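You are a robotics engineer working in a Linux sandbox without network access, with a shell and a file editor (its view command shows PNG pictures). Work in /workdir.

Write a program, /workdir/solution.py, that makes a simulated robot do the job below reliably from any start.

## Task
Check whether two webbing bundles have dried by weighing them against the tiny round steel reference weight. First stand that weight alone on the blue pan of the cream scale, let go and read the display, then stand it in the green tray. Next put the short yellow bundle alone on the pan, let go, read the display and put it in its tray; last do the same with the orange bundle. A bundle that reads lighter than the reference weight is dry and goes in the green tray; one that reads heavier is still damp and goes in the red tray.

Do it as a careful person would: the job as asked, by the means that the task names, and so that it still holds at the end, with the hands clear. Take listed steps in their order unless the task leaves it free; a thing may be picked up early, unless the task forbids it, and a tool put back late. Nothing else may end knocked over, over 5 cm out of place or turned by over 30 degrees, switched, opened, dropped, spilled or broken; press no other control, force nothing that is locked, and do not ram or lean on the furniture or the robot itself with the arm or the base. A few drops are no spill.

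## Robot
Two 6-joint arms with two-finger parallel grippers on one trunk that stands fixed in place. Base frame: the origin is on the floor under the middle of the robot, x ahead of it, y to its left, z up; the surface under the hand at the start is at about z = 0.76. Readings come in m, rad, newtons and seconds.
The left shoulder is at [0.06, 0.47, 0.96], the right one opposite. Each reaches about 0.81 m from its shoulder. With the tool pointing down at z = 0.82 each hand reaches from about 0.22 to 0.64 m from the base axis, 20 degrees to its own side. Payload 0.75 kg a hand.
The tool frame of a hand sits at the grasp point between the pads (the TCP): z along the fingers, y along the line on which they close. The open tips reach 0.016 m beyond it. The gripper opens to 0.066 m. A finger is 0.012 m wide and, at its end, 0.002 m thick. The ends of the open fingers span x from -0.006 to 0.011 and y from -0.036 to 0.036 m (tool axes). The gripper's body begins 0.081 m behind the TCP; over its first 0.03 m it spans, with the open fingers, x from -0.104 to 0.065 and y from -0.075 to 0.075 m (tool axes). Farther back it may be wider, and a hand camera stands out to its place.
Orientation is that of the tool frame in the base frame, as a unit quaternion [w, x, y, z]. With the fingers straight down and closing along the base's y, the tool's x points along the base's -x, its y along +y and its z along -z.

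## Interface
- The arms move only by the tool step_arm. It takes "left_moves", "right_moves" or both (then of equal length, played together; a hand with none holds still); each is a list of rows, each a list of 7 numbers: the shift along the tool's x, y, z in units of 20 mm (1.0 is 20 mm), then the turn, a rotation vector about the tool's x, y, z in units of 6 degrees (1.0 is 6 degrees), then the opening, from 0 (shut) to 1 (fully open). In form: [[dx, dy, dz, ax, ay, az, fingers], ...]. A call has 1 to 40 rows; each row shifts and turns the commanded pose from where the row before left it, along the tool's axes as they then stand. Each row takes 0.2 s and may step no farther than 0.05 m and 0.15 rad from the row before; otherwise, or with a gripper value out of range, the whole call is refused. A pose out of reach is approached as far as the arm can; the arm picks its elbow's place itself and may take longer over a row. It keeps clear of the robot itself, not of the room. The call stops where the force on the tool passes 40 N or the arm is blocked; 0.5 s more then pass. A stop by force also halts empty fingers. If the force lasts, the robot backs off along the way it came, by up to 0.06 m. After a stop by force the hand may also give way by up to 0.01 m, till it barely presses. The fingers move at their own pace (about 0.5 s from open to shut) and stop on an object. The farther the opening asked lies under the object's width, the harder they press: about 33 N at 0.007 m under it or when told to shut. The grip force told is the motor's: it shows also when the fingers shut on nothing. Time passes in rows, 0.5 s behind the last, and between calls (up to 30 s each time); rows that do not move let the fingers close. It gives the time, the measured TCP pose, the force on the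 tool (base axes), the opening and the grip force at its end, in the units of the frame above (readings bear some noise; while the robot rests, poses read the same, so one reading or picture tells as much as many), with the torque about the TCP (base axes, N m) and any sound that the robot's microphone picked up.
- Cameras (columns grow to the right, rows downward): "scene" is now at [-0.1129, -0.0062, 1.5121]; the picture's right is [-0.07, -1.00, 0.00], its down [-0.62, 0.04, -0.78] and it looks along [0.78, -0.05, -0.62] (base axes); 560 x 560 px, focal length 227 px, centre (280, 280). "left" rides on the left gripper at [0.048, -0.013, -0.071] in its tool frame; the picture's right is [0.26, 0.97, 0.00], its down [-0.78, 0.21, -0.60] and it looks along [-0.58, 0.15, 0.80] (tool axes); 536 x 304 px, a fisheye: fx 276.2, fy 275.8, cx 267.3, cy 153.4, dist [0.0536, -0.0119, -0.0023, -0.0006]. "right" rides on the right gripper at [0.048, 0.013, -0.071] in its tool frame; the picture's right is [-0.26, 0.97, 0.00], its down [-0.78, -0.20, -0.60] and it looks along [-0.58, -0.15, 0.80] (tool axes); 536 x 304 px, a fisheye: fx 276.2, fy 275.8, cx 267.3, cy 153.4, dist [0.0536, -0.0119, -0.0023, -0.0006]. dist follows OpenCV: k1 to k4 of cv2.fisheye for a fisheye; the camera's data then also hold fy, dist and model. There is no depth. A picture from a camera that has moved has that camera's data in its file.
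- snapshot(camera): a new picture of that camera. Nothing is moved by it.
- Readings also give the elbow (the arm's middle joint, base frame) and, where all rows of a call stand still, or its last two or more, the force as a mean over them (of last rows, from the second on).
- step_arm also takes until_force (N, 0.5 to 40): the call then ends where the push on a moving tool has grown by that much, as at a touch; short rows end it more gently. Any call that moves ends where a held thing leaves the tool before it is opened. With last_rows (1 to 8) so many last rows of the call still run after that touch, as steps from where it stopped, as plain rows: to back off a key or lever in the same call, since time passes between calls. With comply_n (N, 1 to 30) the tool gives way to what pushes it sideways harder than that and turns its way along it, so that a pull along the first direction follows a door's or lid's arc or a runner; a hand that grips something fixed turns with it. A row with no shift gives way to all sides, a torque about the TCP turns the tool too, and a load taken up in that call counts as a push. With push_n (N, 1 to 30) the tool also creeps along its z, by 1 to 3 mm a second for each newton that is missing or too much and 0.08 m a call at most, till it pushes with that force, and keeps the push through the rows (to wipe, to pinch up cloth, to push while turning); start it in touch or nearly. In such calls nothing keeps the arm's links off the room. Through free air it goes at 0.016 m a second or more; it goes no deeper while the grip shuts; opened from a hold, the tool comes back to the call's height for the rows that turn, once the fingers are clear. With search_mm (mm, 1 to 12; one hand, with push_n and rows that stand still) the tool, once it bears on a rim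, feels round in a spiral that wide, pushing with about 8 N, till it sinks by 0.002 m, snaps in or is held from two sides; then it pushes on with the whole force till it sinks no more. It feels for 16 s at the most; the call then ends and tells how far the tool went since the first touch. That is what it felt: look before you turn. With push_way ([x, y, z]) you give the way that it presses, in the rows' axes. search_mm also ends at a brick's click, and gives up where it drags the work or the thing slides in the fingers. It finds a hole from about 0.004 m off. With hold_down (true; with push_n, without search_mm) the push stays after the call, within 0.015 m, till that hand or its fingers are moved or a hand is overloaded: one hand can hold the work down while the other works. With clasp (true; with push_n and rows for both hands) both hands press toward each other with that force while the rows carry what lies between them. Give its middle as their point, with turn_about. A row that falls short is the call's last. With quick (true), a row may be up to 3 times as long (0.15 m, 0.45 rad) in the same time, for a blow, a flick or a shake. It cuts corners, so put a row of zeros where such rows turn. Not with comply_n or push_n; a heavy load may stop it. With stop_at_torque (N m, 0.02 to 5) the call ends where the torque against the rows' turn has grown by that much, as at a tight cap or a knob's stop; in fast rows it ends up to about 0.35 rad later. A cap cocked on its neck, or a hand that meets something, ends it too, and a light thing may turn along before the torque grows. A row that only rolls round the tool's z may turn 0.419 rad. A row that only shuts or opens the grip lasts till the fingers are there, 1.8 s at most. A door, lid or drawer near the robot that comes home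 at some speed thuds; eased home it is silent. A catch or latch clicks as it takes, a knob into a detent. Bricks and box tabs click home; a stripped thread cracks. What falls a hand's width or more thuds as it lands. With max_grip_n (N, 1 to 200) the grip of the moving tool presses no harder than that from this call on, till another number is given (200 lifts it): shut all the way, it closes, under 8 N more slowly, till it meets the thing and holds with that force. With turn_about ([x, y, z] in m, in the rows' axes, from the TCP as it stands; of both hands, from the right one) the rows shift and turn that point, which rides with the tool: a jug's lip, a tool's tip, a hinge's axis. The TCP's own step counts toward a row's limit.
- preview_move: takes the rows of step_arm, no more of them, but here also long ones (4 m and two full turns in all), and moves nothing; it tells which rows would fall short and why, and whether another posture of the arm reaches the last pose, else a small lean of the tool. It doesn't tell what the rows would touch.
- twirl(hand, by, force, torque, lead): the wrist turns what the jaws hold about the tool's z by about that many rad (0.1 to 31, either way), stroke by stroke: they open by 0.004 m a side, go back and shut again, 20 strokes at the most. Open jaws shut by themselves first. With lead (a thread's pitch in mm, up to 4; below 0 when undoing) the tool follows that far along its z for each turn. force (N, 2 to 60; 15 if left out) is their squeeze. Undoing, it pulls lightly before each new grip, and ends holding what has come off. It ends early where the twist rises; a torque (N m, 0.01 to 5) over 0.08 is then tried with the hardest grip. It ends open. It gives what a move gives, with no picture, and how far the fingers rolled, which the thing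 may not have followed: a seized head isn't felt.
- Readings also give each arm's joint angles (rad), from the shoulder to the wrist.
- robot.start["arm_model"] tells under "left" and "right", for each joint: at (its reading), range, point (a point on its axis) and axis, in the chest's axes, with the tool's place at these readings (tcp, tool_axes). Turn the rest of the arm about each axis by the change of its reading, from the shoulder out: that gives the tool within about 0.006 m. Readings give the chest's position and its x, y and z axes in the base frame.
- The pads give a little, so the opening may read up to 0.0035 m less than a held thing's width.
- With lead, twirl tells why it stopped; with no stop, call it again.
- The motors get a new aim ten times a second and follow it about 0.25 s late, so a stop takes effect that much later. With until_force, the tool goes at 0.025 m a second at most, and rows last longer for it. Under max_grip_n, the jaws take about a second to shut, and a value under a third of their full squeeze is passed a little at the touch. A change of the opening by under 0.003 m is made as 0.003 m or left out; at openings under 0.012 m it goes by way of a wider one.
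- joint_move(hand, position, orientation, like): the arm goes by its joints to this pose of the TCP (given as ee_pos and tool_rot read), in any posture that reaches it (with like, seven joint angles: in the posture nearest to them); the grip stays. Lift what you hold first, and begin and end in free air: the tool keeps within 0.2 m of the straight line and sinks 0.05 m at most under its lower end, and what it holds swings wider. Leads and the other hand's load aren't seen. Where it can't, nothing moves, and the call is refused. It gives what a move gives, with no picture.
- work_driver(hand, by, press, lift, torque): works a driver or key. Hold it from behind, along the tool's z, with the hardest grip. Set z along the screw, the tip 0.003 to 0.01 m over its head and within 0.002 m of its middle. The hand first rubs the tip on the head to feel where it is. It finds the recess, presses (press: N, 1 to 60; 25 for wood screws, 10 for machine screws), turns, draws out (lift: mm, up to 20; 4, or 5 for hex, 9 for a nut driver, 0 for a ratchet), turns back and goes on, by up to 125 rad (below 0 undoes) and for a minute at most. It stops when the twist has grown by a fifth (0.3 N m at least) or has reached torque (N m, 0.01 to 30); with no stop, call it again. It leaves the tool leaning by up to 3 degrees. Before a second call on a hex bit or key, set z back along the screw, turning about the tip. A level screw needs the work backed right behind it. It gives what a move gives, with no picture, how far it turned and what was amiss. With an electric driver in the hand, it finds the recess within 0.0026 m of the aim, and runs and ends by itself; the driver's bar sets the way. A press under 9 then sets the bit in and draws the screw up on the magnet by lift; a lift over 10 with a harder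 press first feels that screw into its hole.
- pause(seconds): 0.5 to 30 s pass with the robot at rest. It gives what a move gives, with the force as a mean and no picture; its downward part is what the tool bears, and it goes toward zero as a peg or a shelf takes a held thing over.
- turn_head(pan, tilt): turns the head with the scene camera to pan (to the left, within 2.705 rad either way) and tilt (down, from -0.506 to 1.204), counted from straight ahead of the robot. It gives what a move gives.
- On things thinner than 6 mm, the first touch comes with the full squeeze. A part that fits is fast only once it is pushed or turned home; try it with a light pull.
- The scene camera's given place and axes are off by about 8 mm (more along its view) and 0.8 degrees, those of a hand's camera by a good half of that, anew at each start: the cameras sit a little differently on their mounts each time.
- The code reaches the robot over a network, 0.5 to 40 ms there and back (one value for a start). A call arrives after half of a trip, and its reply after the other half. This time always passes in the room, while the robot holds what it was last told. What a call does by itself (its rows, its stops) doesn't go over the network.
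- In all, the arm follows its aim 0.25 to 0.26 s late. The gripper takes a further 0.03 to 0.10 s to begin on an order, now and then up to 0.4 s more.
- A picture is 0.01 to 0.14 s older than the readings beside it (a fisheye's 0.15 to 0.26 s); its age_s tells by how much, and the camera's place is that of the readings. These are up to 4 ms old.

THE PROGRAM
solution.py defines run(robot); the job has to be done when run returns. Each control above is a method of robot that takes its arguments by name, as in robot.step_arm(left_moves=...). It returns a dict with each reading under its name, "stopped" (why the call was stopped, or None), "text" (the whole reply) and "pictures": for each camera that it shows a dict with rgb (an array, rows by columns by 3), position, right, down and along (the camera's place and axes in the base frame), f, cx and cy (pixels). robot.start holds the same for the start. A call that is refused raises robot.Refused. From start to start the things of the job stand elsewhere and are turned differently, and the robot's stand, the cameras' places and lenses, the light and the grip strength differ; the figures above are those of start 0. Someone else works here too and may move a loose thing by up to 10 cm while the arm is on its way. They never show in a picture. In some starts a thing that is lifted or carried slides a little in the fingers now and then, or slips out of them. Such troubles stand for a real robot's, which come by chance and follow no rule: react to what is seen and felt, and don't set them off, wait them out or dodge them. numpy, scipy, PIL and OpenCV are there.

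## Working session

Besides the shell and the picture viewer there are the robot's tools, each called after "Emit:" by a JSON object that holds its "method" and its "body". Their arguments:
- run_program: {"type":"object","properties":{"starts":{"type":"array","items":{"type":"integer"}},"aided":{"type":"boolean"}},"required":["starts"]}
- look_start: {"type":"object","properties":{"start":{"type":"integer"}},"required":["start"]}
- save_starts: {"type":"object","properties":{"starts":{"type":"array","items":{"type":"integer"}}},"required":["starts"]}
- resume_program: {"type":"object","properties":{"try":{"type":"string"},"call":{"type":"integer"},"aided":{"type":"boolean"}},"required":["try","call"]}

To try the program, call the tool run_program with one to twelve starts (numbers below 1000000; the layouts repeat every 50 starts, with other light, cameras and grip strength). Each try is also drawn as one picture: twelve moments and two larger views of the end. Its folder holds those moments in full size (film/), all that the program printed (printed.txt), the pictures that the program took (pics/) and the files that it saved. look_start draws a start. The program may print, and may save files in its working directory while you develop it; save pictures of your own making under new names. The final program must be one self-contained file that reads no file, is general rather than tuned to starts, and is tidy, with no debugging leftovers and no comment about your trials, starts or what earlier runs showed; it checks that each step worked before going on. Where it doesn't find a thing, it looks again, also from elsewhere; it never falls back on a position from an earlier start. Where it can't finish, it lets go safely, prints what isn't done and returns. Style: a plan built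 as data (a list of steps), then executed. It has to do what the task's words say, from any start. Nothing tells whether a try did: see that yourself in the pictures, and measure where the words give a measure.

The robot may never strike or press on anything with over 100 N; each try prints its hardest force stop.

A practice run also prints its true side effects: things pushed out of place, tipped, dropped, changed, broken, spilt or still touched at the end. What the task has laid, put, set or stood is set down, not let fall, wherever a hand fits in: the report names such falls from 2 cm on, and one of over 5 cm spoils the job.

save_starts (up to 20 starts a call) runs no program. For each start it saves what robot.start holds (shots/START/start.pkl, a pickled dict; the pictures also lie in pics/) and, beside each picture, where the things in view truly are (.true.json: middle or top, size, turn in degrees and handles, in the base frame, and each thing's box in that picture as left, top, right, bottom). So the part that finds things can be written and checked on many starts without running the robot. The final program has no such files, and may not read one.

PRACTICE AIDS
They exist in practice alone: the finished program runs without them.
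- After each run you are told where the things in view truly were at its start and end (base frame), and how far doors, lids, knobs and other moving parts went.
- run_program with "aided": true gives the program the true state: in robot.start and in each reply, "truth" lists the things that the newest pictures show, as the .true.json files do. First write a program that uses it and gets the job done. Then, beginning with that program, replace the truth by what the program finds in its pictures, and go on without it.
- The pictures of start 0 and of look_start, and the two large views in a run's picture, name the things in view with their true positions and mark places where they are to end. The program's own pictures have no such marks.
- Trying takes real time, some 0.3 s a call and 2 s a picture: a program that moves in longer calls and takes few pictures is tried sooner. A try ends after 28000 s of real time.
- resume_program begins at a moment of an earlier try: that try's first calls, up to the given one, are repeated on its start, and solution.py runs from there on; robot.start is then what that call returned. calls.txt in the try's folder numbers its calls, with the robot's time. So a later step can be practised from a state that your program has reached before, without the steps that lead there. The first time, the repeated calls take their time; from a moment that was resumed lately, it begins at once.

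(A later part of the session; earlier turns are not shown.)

```bash
cd /workdir; sed -n '/DROPPED/,$p' runs/018_start3/dev.txt | cut -c1-200 | head -90
```

```text
DROPPED #42 weight to scale at 0.28: ([0.357, -0.526, 0.772], -128.0, 90)
 grip weight right [ 0.415 -0.436  0.785] h135 t34 r0 op56 gap16 off-3 C9.0 ('scale', (), False)
 #43 r trav [ 0.43  -0.462  0.862] h135 t10 r0 err [-0.9 -0.7 3.0] rot [0.2 0.3 0.5] F[-8.3 0.0 -1.2] op0.0
 #45   look14 weight ok change [42.9 94.0 14.3] [-11.9 -89.5 -13.0] true-err [5.3 5.9 0.0] z0.772 TILT90/90 [(0.02, 0.17), (0.004, 0.28), ('side', 0.41, 0.67)] 1.2s
 #47   look15 weight ok change [0.2 -0.2 -0.0] [-0.3 -0.0 -0.0] true-err [5.3 6.1 0.0] z0.772 TILT90/90 [('side', 0.42, 0.79)] 0.4s
 grip weight right [ 0.365 -0.522  0.777] h-32 t-40 r0 op52 gap14 off5 C0.8 ('scale', (), False)
 #49 r trav [ 0.344 -0.508  0.851] h-32 t-40 r0 err [1.2 -0.8 -0.0] rot [0.1 -0.6 0.2] F[2.4 -0.6 -3.9] op66.1
 #51   look16 weight ok change [1.0 -1.6 -1.1] [-3.4 -0.2 0.1] true-err [5.2 6.5 0.0] z0.772 TILT90/90 [('side', 0.41, 0.91)] 0.4s
 #52 r move [ 0.365 -0.521  0.821] h-35 t-40 r-0 err [0.4 -1.3 -0.5] rot [0.1 -0.2 0.3] F[-7.4 1.5 2.2] op52.2
 #53   look17 weight ok change [-0.2 0.6 1.0] [-1.5 0.1 0.2] true-err [5.0 6.8 0.0] z0.772 TILT90/90 [('side', 0.51, 1.01)] 0.4s
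 #54 r move [ 0.365 -0.521  0.806] h-36 t-40 r-0 err [1.0 -0.2 0.8] rot [-0.1 -0.0 0.0] F[5.5 -1.8 4.2] op52.2
 #55   look18 weight ok change [-0.2 0.1 -0.2] [-1.7 -0.0 -0.0] true-err [4.9 6.9 0.0] z0.772 TILT90/90 [('side', 0.45, 0.57)] 0.4s
 #56 r move [ 0.364 -0.521  0.79 ] h-38 t-40 r-0 err [0.2 -0.2 -0.1] rot [-0.1 0.2 0.1] F[3.9 -1.7 5.0] op52.2
 #57 r move [ 0.364 -0.521  0.783] h-38 t-40 r-0 err [-1.0 -0.5 -0.3] rot [0.1 -0.3 0.0] F[0.4 -0.6 3.8] op52.2
 #62 touch err -1.5 F[-9.1 1.7 -1.2]
 #64 r move [ 0.365 -0.522  0.805] h-36 t-40 r1 err [1.3 -1.2 0.2] rot [0.1 -0.4 -0.2] F[11.2 -2.9 -10.0] op23.1
 #65   look19 weight FAIL change [0.0 0.0 -0.0] [-0.0 -0.0 -0.0] true-err [4.0 6.6 -0.8] z0.803 TILT90/89  0.0s
 #67 r trav [ 0.506 -0.051  0.944] h77 t50 r-1 err [-1.2 -1.2 -2.5] rot [-0.3 0.3 0.0] F[2.6 2.4 4.1] op23.1
 #68   look20 weight FAIL change [0.0 0.0 -0.0] [-0.0 -0.0 -0.0] true-err [0.7 4.6 -2.5] z0.939  0.0s
 #69 r move [ 0.506 -0.051  0.924] h77 t50 r-1 err [-0.9 -1.2 -1.0] rot [-0.4 0.5 0.2] F[3.2 1.6 5.9] op23.1
 #81 touch err -2.2 F[-9.1 -4.3 -1.5]
 #81 let go [ 0.508 -0.051  0.889] h77 t51 r-1 thing [ 0.509 -0.048  0.864] tilt 0.3
 #83 r move [ 0.509 -0.05   0.939] h77 t51 r-1 err [-0.5 0.4 2.3] rot [-0.1 0.0 -0.1] F[5.4 4.8 -6.8] op52.2
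 #84   look21 weight FAIL change [-0.0 -0.0 0.0] [-0.0 0.0 -0.0] true-err [1.8 5.4 0.0] z0.884 [(0.02, 0.34)] 0.1s
 #85 r trav [ 0.471 -0.074  0.959] h45 t20 r0 err [-0.4 0.1 -0.6] rot [-0.2 -0.1 -0.1] F[-0.9 -1.4 4.0] op52.2
 #87   look22 weight ok change [-0.2 -3.5 0.1] [-0.7 -0.2 -0.2] true-err [2.0 5.6 0.0] z0.884 [(0.02, 0.53)] 0.1s
 #89   look23 weight ok change [-0.3 0.3 0.1] [0.0 0.1 -0.1] true-err [2.3 5.7 0.0] z0.884 [(0.02, 0.53)] 0.1s
>> weight: set down, scale
 grip weight right [ 0.509 -0.048  0.889] h45 t20 r0 op56 gap16 off1 C0.3 ('green', (), False)
 #90 r trav [ 0.472 -0.074  0.959] h45 t20 r0 err [-1.7 0.4 -0.5] rot [-0.4 0.2 0.1] F[-3.7 -2.2 -3.4] op66.1
 #91   look24 weight ok change [0.1 -0.4 0.2] [-0.3 -0.0 -0.2] true-err [2.4 5.9 0.0] z0.884 [(0.02, 0.47)] 0.1s
 #93   look25 weight ok change [0.4 -0.3 -0.0] [0.0 -0.1 -0.3] true-err [2.1 5.7 0.0] z0.884 [(0.02, 0.48)] 0.1s
 grip weight right [ 0.509 -0.048  0.889] h45 t20 r0 op56 gap16 off1 C0.3 ('green', (), False)
 #94 r trav [ 0.479 -0.077  0.975] h45 t20 r0 err [-2.4 0.5 1.5] rot [-0.6 -0.2 -0.3] F[-14.2 -11.9 -6.7] op66.1
 #96   look26 weight ok change [-0.5 0.9 0.1] [0.3 0.0 0.0] true-err [2.2 5.8 0.0] z0.884 [(0.02, 0.51)] 0.1s
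 #97 r move [ 0.509 -0.048  0.945] h45 t20 r0 err [-1.3 0.9 -0.9] rot [0.0 0.2 -0.2] F[-20.8 -20.8 -6.1] op56.0
 #98   look27 weight ok change [-0.5 1.9 -1.2] [0.3 0.2 0.6] true-err [2.1 5.7 0.0] z0.884 [(0.02, 0.51)] 0.1s
 #99 r move [ 0.509 -0.048  0.93 ] h45 t20 r0 err [-1.1 3.0 3.4] rot [-0.4 -0.4 -0.3] F[9.4 9.1 5.9] op56.0
 #100   look28 weight ok change [-0.1 0.2 -0.2] [0.0 -0.1 0.0] true-err [2.2 5.8 0.0] z0.884 [(0.02, 0.5)] 0.1s
 #101 r move [ 0.509 -0.048  0.914] h45 t20 r0 err [-0.2 -0.1 0.8] rot [0.0 -0.1 -0.0] F[2.0 1.7 5.2] op56.0
 #102 r move [ 0.509 -0.048  0.889] h45 t20 r0 err [0.2 -0.1 0.8] rot [0.1 -0.2 0.1] F[4.4 4.7 5.8] op56.0
 #104 r move [ 0.509 -0.048  0.919] h45 t20 r0 err [-0.7 -0.2 -4.4] rot [-0.0 0.5 -0.0] F[-2.9 -2.0 -11.3] op23.1
 #105   look29 weight ok change [1.5 0.2 0.2] [1.3 -0.6 0.0] true-err [1.9 4.4 -0.2] z0.910 [(0.02, 0.48)] 0.1s
   !! 107 DROP at row 12 []
 #107 let go [ 0.425 -0.202  0.956] h90 t20 r1 thing [ 0.426 -0.203  0.932] tilt 0.7
 #107 r trav [ 0.425 -0.201  0.953] h89 t20 r2 err [-0.2 -1.2 2.9] rot [0.7 -0.4 -0.3] F[16.0 9.3 0.3] op0.0
 #108 r move [ 0.425 -0.202  0.996] h90 t20 r1 err [-1.2 -0.2 18.9] rot [2.0 -1.8 -0.5] F[-0.7 0.0 -9.5] op0.0
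DROPPED #111 weight to green at 0.81: ([0.48, -0.134, 0.78], -75.0, 0)
 grip weight right [ 0.426 -0.2    0.788] h90 t0 r0 op56 gap16 off-3 C0.2 ('green', (), False)
 #112 r trav [ 0.418 -0.221  0.87 ] h90 t0 r0 err [1.8 0.4 4.6] rot [0.6 -0.8 0.1] F[4.0 2.2 2.2] op0.0
 #114   look31 weight FAIL change [-0.8 0.5 -1.8] [0.3 0.2 0.9] true-err [-54.5 -69.1 4.0] z0.780 [(0.02, 0.04), (0.004, 0.16), ('side', 0.2, 0.41)] 0.9s
 #115 r trav [ 0.407 -0.21   0.87 ] h45 t0 r0 err [0.0 -0.1 -0.6] rot [-0.3 -0.4 0.1] F[1.9 1.4 -2.6] op66.1
 #116   look32 weight FAIL change [-0.6 0.2 -0.3] [0.2 0.3 0.5] true-err [-54.5 -69.1 4.0] z0.780 [(0.02, 0.05), (0.004, 0.18), ('side', 0.14, 0.08)] 1.0s
 #117 r trav [ 0.326 -0.266  0.935] h45 t10 r0 err [0.9 1.0 -1.8] rot [-0.0 0.0 -0.0] F[9.4 5.5 0.1] op66.1
 #118   look33 weight FAIL change [-1.0 -1.2 -0.1] [-0.1 0.0 -0.1] true-err [-480.0 134.0 -760.0] z0.780 [('y', 0.016, 0.74, True), (0.004, 0.27), ('side', 0.22, 0.67)] 1.0s
 #119 r trav [ 0.27 -0.42  1.08] h-0 t0 r0 err [-0.6 0.6 -1.8] rot [-0.4 -0.2 -0.5] F[-0.3 1.1 -6.4] op66.1
 #123 r trav [ 0.455 -0.602  0.949] h-15 t0 r0 err [-1.5 1.2 4.4] rot [-0.0 -0.4 0.0] F[-8.5 3.5 -0.6] op66.1
 #124   look35 weight FAIL change [7.3 3.1 0.7] [0.3 -0.5 0.3] true-err [-480.0 134.0 -760.0] z0.780 [('y', 0.016, 0.82, True), (0.004, 0.17), ('side', 0.1, 0.06)] 0.8s
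 #125 r trav [ 0.27 -0.42  1.08] h-0 t0 r0 err [0.1 0.9 -0.7] rot [-0.5 -0.6 -0.4] F[4.4 0.1 1.2] op66.1
 #129 l trav [0.233 0.22  0.934] h-45 t10 r0 err [1.6 0.6 3.5] rot [-0.1 -0.3 -0.2] F[-1.5 2.7 -0.9] op66.1
 #130   look37 weight FAIL change [-6.1 -11.0 9.5] [-0.6 0.4 -0.3] true-err [-480.0 134.0 -760.0] z0.780 [('o', 0.016, 0.87, True), (0.004, 0.31), ('side', 0.18, 0.06)] 1.0s
 #131 l trav [0.27 0.42 1.08] h-0 t0 r0 err [0.1 -1.2 -0.4] rot [0.1 -0.1 0.4] F[-1.6 -1.0 -5.2] op66.1
 #132 r trav [ 0.357 -0.235  0.935] h30 t10 r0 err [1.2 0.1 5.6] rot [-0.5 -1.0 0.3] F[3.4 2.6 5.0] op66.1
 #133   look38 weight FAIL change [5.0 -6.0 -5.9] [-0.5 -0.3 -0.5] true-err [-480.0 134.0 -760.0] z0.780 [('y', 0.016, 0.6, True), (0.004, 0.21), ('side', 0.14, 0.06)] 1.0s
 #134 r trav [ 0.237 -0.235  0.935] h30 t10 r0 err [-0.4 0.5 -0.2] rot [-0.4 -0.2 0.1] F[3.0 6.2 -0.3] op66.1
 #135   look39 weight FAIL change [-4.3 -3.4 0.3] [-0.1 0.3 0.1] true-err [-480.0 134.0 -760.0] z0.780 [(0.004, 0.24), ('side', 0.22, 0.12)] 0.8s
 #136 r trav [ 0.352 -0.364  0.935] h15 t10 r0 err [-3.9 0.4 -0.8] rot [-0.3 -0.0 0.1] F[-2.1 0.5 -1.9] op66.1
 #137   look40 weight FAIL change [-0.0 3.9 2.6] [0.2 0.0 -0.1] true-err [-480.0 134.0 -760.0] z0.780 [('y', 0.016, 0.83, True), (0.004, 0.21), ('side', 0.15, 0.2)] 0.8s
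 #138 r trav [ 0.37  -0.103  1.035] h45 t10 r0 err [-1.1 -2.0 3.7] rot [-0.3 -0.3 -0.1] F[-3.9 -5.6 -3.4] op66.1
 #139   look41 weight FAIL change [-2.0 -1.5 -0.8] [-0.1 0.0 0.2] true-err [-480.0 134.0 -760.0] z0.780 [(0.004, 0.15), ('side', 0.14, 0.05)] 0.4s
 #140 r trav [ 0.232 -0.364  0.935] h15 t10 r0 err [-0.1 -0.1 1.4] rot [-0.3 -0.3 -0.0] F[9.7 5.1 2.4] op66.1
 #141   look42 weight FAIL change [4.8 -4.5 -1.5] [-0.3 0.1 -0.6] true-err [-480.0 134.0 -760.0] z0.780 [(0.004, 0.31), ('side', 0.06, 0.07)] 0.7s
 #142 r trav [ 0.237 -0.075  0.931] h30 t10 r0 err [0.1 -2.6 3.1] rot [-0.6 -0.3 0.0] F[-4.5 -13.9 -4.0] op66.1
 #143   look43 weight FAIL change [-3.3 1.4 1.3] [-0.0 0.0 -0.0] true-err [-480.0 134.0 -760.0] z0.780 [(0.004, 0.24), ('side', 0.14, 0.22)] 0.9s
 #144 r trav [ 0.448 -0.051  1.013] h15 t20 r0 err [-4.4 0.2 4.0] rot [-0.7 -0.1 -0.1] F[-10.0 -12.8 -6.5] op66.1
 #145   look44 weight FAIL change [0.0 0.0 0.0] [0.0 -0.0 -0.0] true-err [-480.0 134.0 -760.0] z0.780 [(0.004, 0.23), ('side', 0.16, 0.14)] 0.6s
 #146 r trav [ 0.355 -0.494  0.931] h-0 t10 r0 err [0.8 0.8 1.5] rot [-0.2 -0.2 0.0] F[12.3 -0.1 2.4] op66.1
 #147   look45 weight FAIL change [2.7 -3.2 -2.9] [-0.1 -0.7 0.5] true-err [-480.0 134.0 -760.0] z0.780 [('y', 0.016, 0.81, True), (0.004, 0.2), ('side', 0.17, 0.06)] 1.1s
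 #148 r trav [ 0.263 -0.494  0.949] h-0 t0 r0 err [2.3 1.0 0.7] rot [-0.2 -0.7 0.0] F[10.6 0.4 0.6] op66.1
 #149   look46 weight FAIL change [2.2 3.8 0.3] [0.2 0.0 -0.2] true-err [-480.0 134.0 -760.0] z0.780 [(0.004, 0.25), ('side', 0.07, 0.07)] 0.8s
 #150 r trav [ 0.27 -0.42  1.08] h-0 t0 r0 err [-1.5 -0.1 -1.2] rot [-0.4 -0.5 -0.3] F[-4.6 -0.4 -8.5] op66.1
 #151 l trav [0.37  0.187 1.038] h-45 t10 r0 err [-2.2 2.2 2.9] rot [-0.0 -0.2 0.0] F[-3.9 3.7 -2.1] op66.1
 #152   look47 weight FAIL change [0.8 -1.4 0.3] [0.1 0.2 1.0] true-err [-480.0 134.0 -760.0] z0.780 [(0.004, 0.2), ('side', 0.24, 0.11)] 0.5s
 #153 l trav [0.236 0.159 0.934] h-30 t10 r0 err [1.1 -0.5 0.1] rot [-0.1 -0.0 -0.1] F[2.7 -4.7 -0.9] op66.1
 #154   look48 weight FAIL change [2.1 1.8 -2.1] [0.2 -0.3 -0.8] true-err [-480.0 134.0 -760.0] z0.780 [('o', 0.016, 0.89, True), (0.004, 0.26), ('side', 0.31, 0.1)] 1.1s
 #155 l trav [0.476 0.159 1.038] h-30 t10 r0 err [-1.8 -0.5 4.9] rot [0.2 -0.5 -0.1] F[-12.5 8.5 -7.6] op66.1
 #156   look49 weight FAIL change [0.0 0.0 0.0] [-0.0 0.0 0.0] true-err [-480.0 134.0 -760.0] z0.780 [(0.004, 0.21), ('side', 0.23, 0.08)] 0.5s
 #157 l trav [0.27 0.42 1.08] h-0 t0 r0 err [2.0 -2.4 0.9] rot [0.2 0.1 0.1] F[8.7 -2.9 6.1] op66.1
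 #158 r trav [ 0.383 -0.6    0.931] h-30 t10 r0 err [1.1 1.2 4.6] rot [-0.3 -0.9 -0.4] F[3.7 -0.1 4.6] op66.1
 #159   look50 weight FAIL change [0.4 -5.6 -0.7] [-0.1 -0.2 0.4] true-err [-480.0 134.0 -760.0] z0.780 [('y', 0.016, 0.84, True), (0.004, 0.21), ('side', 0.11, 0.01)] 0.9s
```

```bash
cd /workdir; for r in 009_start14 009_start27 009_start4; do echo == $r; grep -B6 -A4 "slipped" runs/$r/printed.txt | cut -c1-190; done; for r in 011_start14 012_start14 012_start27; do echo == $r; grep -B7 -A5 "slipped" runs/$r/dev.txt | cut -c1-190; done
```

```text
== 009_start14
 #33 r move [ 0.344 -0.388  0.785] h75 t27 r0 err [0.8 -0.6 0.2] rot [-0.1 -0.0 0.1] F[-2.2 0.2 5.2] op55.9
 #35 r move [ 0.344 -0.389  0.815] h75 t27 r0 err [4.0 -0.2 3.7] rot [0.6 -0.0 -0.6] F[0.2 0.8 -13.3] op22.9
 #36   look12 weight ok change [0.5 -2.4 -0.3] [-0.8 -0.9 -0.0] true-err [4.4 -1.6 0.3] z0.813 [(0.02, 0.39), (5.5, 0.825)] 0.1s
   !! 37 stopped in row 5 (right hand): the held thing left the tool; the commanded pose is now the measured one ['stopped in row 5 (right hand): the held thing left the tool; the commanded 
 #37 let go [ 0.348 -0.389  0.868] h76 t27 r-0 thing [ 0.348 -0.389  0.842] tilt 1.7
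 #37 r trav [ 0.512 -0.008  0.925] h43 t28 r1 err [-164.8 -380.9 -57.2] rot [-13.0 0.8 -28.6] F[2.8 -1.4 2.7] op0.0
setback: weight has slipped out of the fingers
 #38 r move [ 0.348 -0.389  0.92 ] h76 t27 r-0 err [2.0 -0.2 6.1] rot [1.0 -0.2 -0.1] F[2.4 0.3 -11.1] op0.0
 grip weight right [ 0.348 -0.391  0.786] h75 t27 r0 op56 gap16 off-0
 #40 r trav [ 0.344 -0.44   0.859] h90 t20 r0 err [1.5 -0.2 4.4] rot [0.6 0.2 -0.1] F[-3.1 1.0 4.2] op0.0
 #42   look13 weight FAIL change [0.1 0.3 1.1] [-0.1 -0.2 0.1] true-err [48.1 -1.7 8.0] z0.772 [(0.02, 0.19), (0.004, 0.23)] 0.5s
== 009_start27
 #78 r move [0.547 0.011 0.889] h45 t34 r0 err [1.1 -0.1 2.3] rot [0.4 -0.0 -0.0] F[5.8 3.7 6.2] op56.0
 #80 r move [0.548 0.012 0.92 ] h45 t34 r-0 err [-1.7 -1.7 -15.5] rot [0.1 1.4 -0.1] F[-2.9 -2.6 -10.2] op23.0
 #81   look26 weight ok change [-1.8 -0.3 0.2] [1.3 0.1 0.0] true-err [-1.9 1.9 0.7] z0.898 [(0.02, 0.48), (3.5, 0.85)] 0.1s
   !! 82 stopped in row 12 (right hand): the held thing left the tool; the commanded pose is now the measured one ['stopped in row 12 (right hand): the held thing left the tool; the commande
 #82 let go [ 0.533 -0.092  0.926] h67 t27 r-1 thing [ 0.531 -0.094  0.901] tilt 6.3
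 #82 r trav [ 0.464 -0.203  0.879] h90 t34 r-1 err [69.7 111.0 46.6] rot [10.8 6.7 19.1] F[10.2 7.3 2.9] op0.0
setback: weight has slipped out of the fingers
 #83 r move [ 0.533 -0.092  0.956] h67 t27 r-1 err [2.2 1.5 14.1] rot [0.7 -1.2 -0.4] F[-0.5 -0.3 -10.2] op0.0
 grip weight right [ 0.531 -0.094  0.889] h37 t20 r0 op56 gap16 off-1
 #85 r trav [ 0.503 -0.117  0.968] h45 t10 r0 err [1.3 -0.5 1.4] rot [0.4 -0.1 -0.1] F[-11.7 -9.5 -6.7] op0.0
 #87   look27 weight FAIL change [1.6 0.5 1.3] [0.1 -0.3 -0.0] true-err [6.4 0.4 8.0] z0.876 [(0.02, 0.19), (0.004, 0.24)] 0.3s
== 009_start4
 #103   look32 yellow ok change [-0.1 0.1 -0.0] [-0.0 -0.0 0.0] true-err [0.2 2.8 0.5] z0.772 0.6  0.0s
 #104 r move [ 0.464 -0.455  0.802] h-14 t19 r13 err [-0.3 0.4 -0.1] rot [0.1 -0.0 -0.2] F[3.0 -1.4 4.8] op57.8
 #105 r move [ 0.464 -0.455  0.79 ] h-14 t19 r13 err [-0.8 -0.3 0.2] rot [0.4 0.2 0.0] F[0.5 0.5 6.0] op57.8
   !! 107 stopped in row 9 (right hand): the held thing left the tool; the commanded pose is now the measured one ['stopped in row 9 (right hand): the held thing left the tool; the commanded
 #107 let go [ 0.464 -0.456  0.826] h-14 t20 r13 thing [ 0.476 -0.453  0.796] tilt 0.7
 #107 r move [ 0.463 -0.455  0.82 ] h-14 t19 r13 err [0.5 -0.8 5.5] rot [0.4 -0.6 -0.1] F[-1.3 0.9 -0.7] op0.0
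setback: yellow has slipped out of the fingers
 #108 r move [ 0.464 -0.456  0.906] h-14 t20 r13 err [1.6 0.7 9.6] rot [-0.6 -1.6 -0.3] F[-0.3 1.2 -9.2] op0.0
 grip yellow right [ 0.465 -0.456  0.79 ] h-14 t19 r14 op58 gap7 off11
 #110 r trav [ 0.396 -0.478  0.883] h30 t10 r0 err [2.3 0.5 4.7] rot [0.6 -1.2 -0.1] F[1.4 -0.3 2.2] op0.0
 #112   look33 yellow ok change [9.9 -2.8 -0.1] [-0.2 -0.5 6.0] true-err [-0.7 2.8 0.6] z0.772 0.2  0.1s
== 011_start14
 #106   look31 yellow ok change [-0.2 -0.1 -0.4] [-0.0 0.0 -0.2] true-err [-1.2 -0.7 0.5] z0.772 -0.8 [('y', 0.016, 0.92, True)] 0.2s
 #107 r move [ 0.462 -0.41   0.804] h-17 t19 r18 err [0.2 0.5 -0.4] rot [0.1 -0.1 0.2] F[-1.0 -0.7 5.8] op59.0
 #108 r move [ 0.462 -0.41   0.797] h-17 t19 r18 err [-0.3 0.3 0.6] rot [0.1 0.1 0.6] F[0.7 -0.2 5.3] op59.0
 #114 touch err -1.4 F[0.8 -3.1 5.0]
   !! 116 stopped in row 10 (right hand): the held thing left the tool; the commanded pose is now the measured one ['stopped in row 10 (right hand): the held thing left the tool; the command
 #116 let go [ 0.465 -0.409  0.81 ] h-20 t19 r19 thing [ 0.474 -0.405  0.781] tilt 0.1
 #116 r move [ 0.465 -0.41   0.819] h-20 t19 r19 err [0.6 0.8 -8.6] rot [0.0 0.1 0.1] F[-1.5 -0.3 -0.2] op0.0
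>> setback: yellow has slipped out of the fingers
 #117 r move [ 0.465 -0.409  0.89 ] h-20 t19 r19 err [1.0 -0.3 6.9] rot [-0.3 -1.1 -0.1] F[1.9 1.2 -10.8] op0.0
 grip yellow right [ 0.463 -0.409  0.791] h-17 t19 r18 op59 gap7 off11 C10.9 ('scale', (), False)
 #119 r trav [ 0.389 -0.435  0.893] h30 t10 r0 err [0.9 0.5 -0.2] rot [0.1 -0.5 0.5] F[9.7 1.3 -2.4] op0.0
 #121   look32 yellow ok change [0.0 -8.4 -0.9] [-0.0 -0.0 1.9] true-err [-1.8 -2.3 0.6] z0.772 -0.9 [('y', 0.016, 0.86, True)] 0.2s
 #123   look33 yellow ok change [0.2 0.1 0.2] [0.0 -0.0 -0.1] true-err [-1.9 -2.3 0.6] z0.772 -1.0 [('y', 0.016, 0.86, True)] 0.3s
== 012_start14
 #77 r move [ 0.514 -0.01   0.915] h45 t27 r0 err [0.4 0.5 -1.9] rot [0.0 -0.2 0.0] F[-4.7 -3.2 2.3] op55.9
 #78 r move [ 0.514 -0.01   0.89 ] h45 t27 r0 err [0.1 0.3 -1.2] rot [-0.0 -0.1 0.1] F[0.1 1.0 5.7] op55.9
 #80 r move [ 0.514 -0.01   0.918] h45 t27 r0 err [0.4 0.2 -5.3] rot [-0.0 0.2 -0.1] F[1.5 1.2 -9.7] op22.9
 #81   look24 weight ok change [-0.4 1.3 0.8] [2.5 -0.9 0.0] true-err [3.5 -2.9 0.6] z0.909 [(0.02, 0.44)] 0.1s
   !! 82 stopped in row 11 (right hand): the held thing left the tool; the commanded pose is now the measured one ['heard: thud']
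 #82 let go [ 0.497 -0.124  0.935] h69 t24 r-1 thing [ 0.497 -0.123  0.911] tilt 0.5
 #82 r trav [ 0.481 -0.159  0.882] h75 t25 r-1 err [16.3 35.4 52.3] rot [2.6 0.5 5.9] F[-8.8 -5.3 -3.1] op0.0
>> setback: weight has slipped out of the fingers
 #83 r move [ 0.497 -0.124  0.975] h69 t24 r-1 err [1.3 -0.5 15.6] rot [1.3 -1.4 -0.6] F[1.4 1.1 -9.5] op0.0
>> setback: the right hand met something on its way down
 grip weight right [ 0.497 -0.123  0.789] h90 t20 r0 op56 gap16 off-0 C3.8 ('green', (), False)
 #85 r trav [ 0.492 -0.161  0.87 ] h90 t10 r0 err [1.3 1.6 7.1] rot [0.8 -0.2 0.1] F[-6.5 -4.9 -0.6] op0.0
 #87   look25 weight FAIL change [0.5 -15.9 -1.1] [-1.2 0.6 -1.2] true-err [6.5 -25.7 12.0] z0.772 [(0.02, 0.08), ('side', 0.15, 0.09)] 0.6s
== 012_start27
 #82 r move [ 0.489 -0.063  0.915] h45 t20 r0 err [0.6 0.6 0.3] rot [-0.0 -0.3 0.1] F[3.8 4.4 6.4] op56.0
 #83 r move [ 0.489 -0.063  0.889] h45 t20 r0 err [-0.1 -0.3 0.2] rot [0.1 -0.3 0.2] F[4.5 3.1 5.9] op56.0
 #85 r move [ 0.488 -0.064  0.918] h45 t20 r-0 err [-0.5 0.3 -3.1] rot [-0.2 0.6 -0.0] F[0.5 1.9 -9.4] op23.0
 #86   look26 weight ok change [-0.2 -1.2 0.3] [-0.6 -0.9 -0.0] true-err [-1.6 1.7 0.2] z0.911 [(0.02, 0.55)] 0.1s
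   !! 87 stopped in row 5 (right hand): the held thing left the tool; the commanded pose is now the measured one []
 #87 let go [ 0.484 -0.087  0.935] h52 t18 r-0 thing [ 0.484 -0.087  0.912] tilt 1.7
 #87 r trav [ 0.424 -0.203  0.882] h89 t20 r1 err [60.3 116.4 52.8] rot [13.2 1.0 35.1] F[1.3 2.1 0.8] op0.0
>> setback: weight has slipped out of the fingers
 #88 r move [ 0.484 -0.087  0.975] h52 t18 r-0 err [1.4 0.3 15.3] rot [0.6 -2.0 -0.1] F[-0.2 -1.4 -9.5] op0.0
>> setback: the right hand met something on its way down
 grip weight right [ 0.485 -0.086  0.889] h45 t10 r0 op56 gap16 off1 C0.2 ('green', (), False)
 #90 r trav [ 0.456 -0.111  0.968] h45 t10 r0 err [0.6 1.2 1.1] rot [-0.0 -0.6 0.0] F[13.3 11.5 4.6] op0.0
 #92   look27 weight ok change [-10.7 29.9 13.2] [-21.6 -87.9 -22.0] true-err [0.1 0.4 0.0] z0.876 [(0.02, 0.08), (0.004, 0.21), ('side', 0.45, 0.98)] 0.6s
```

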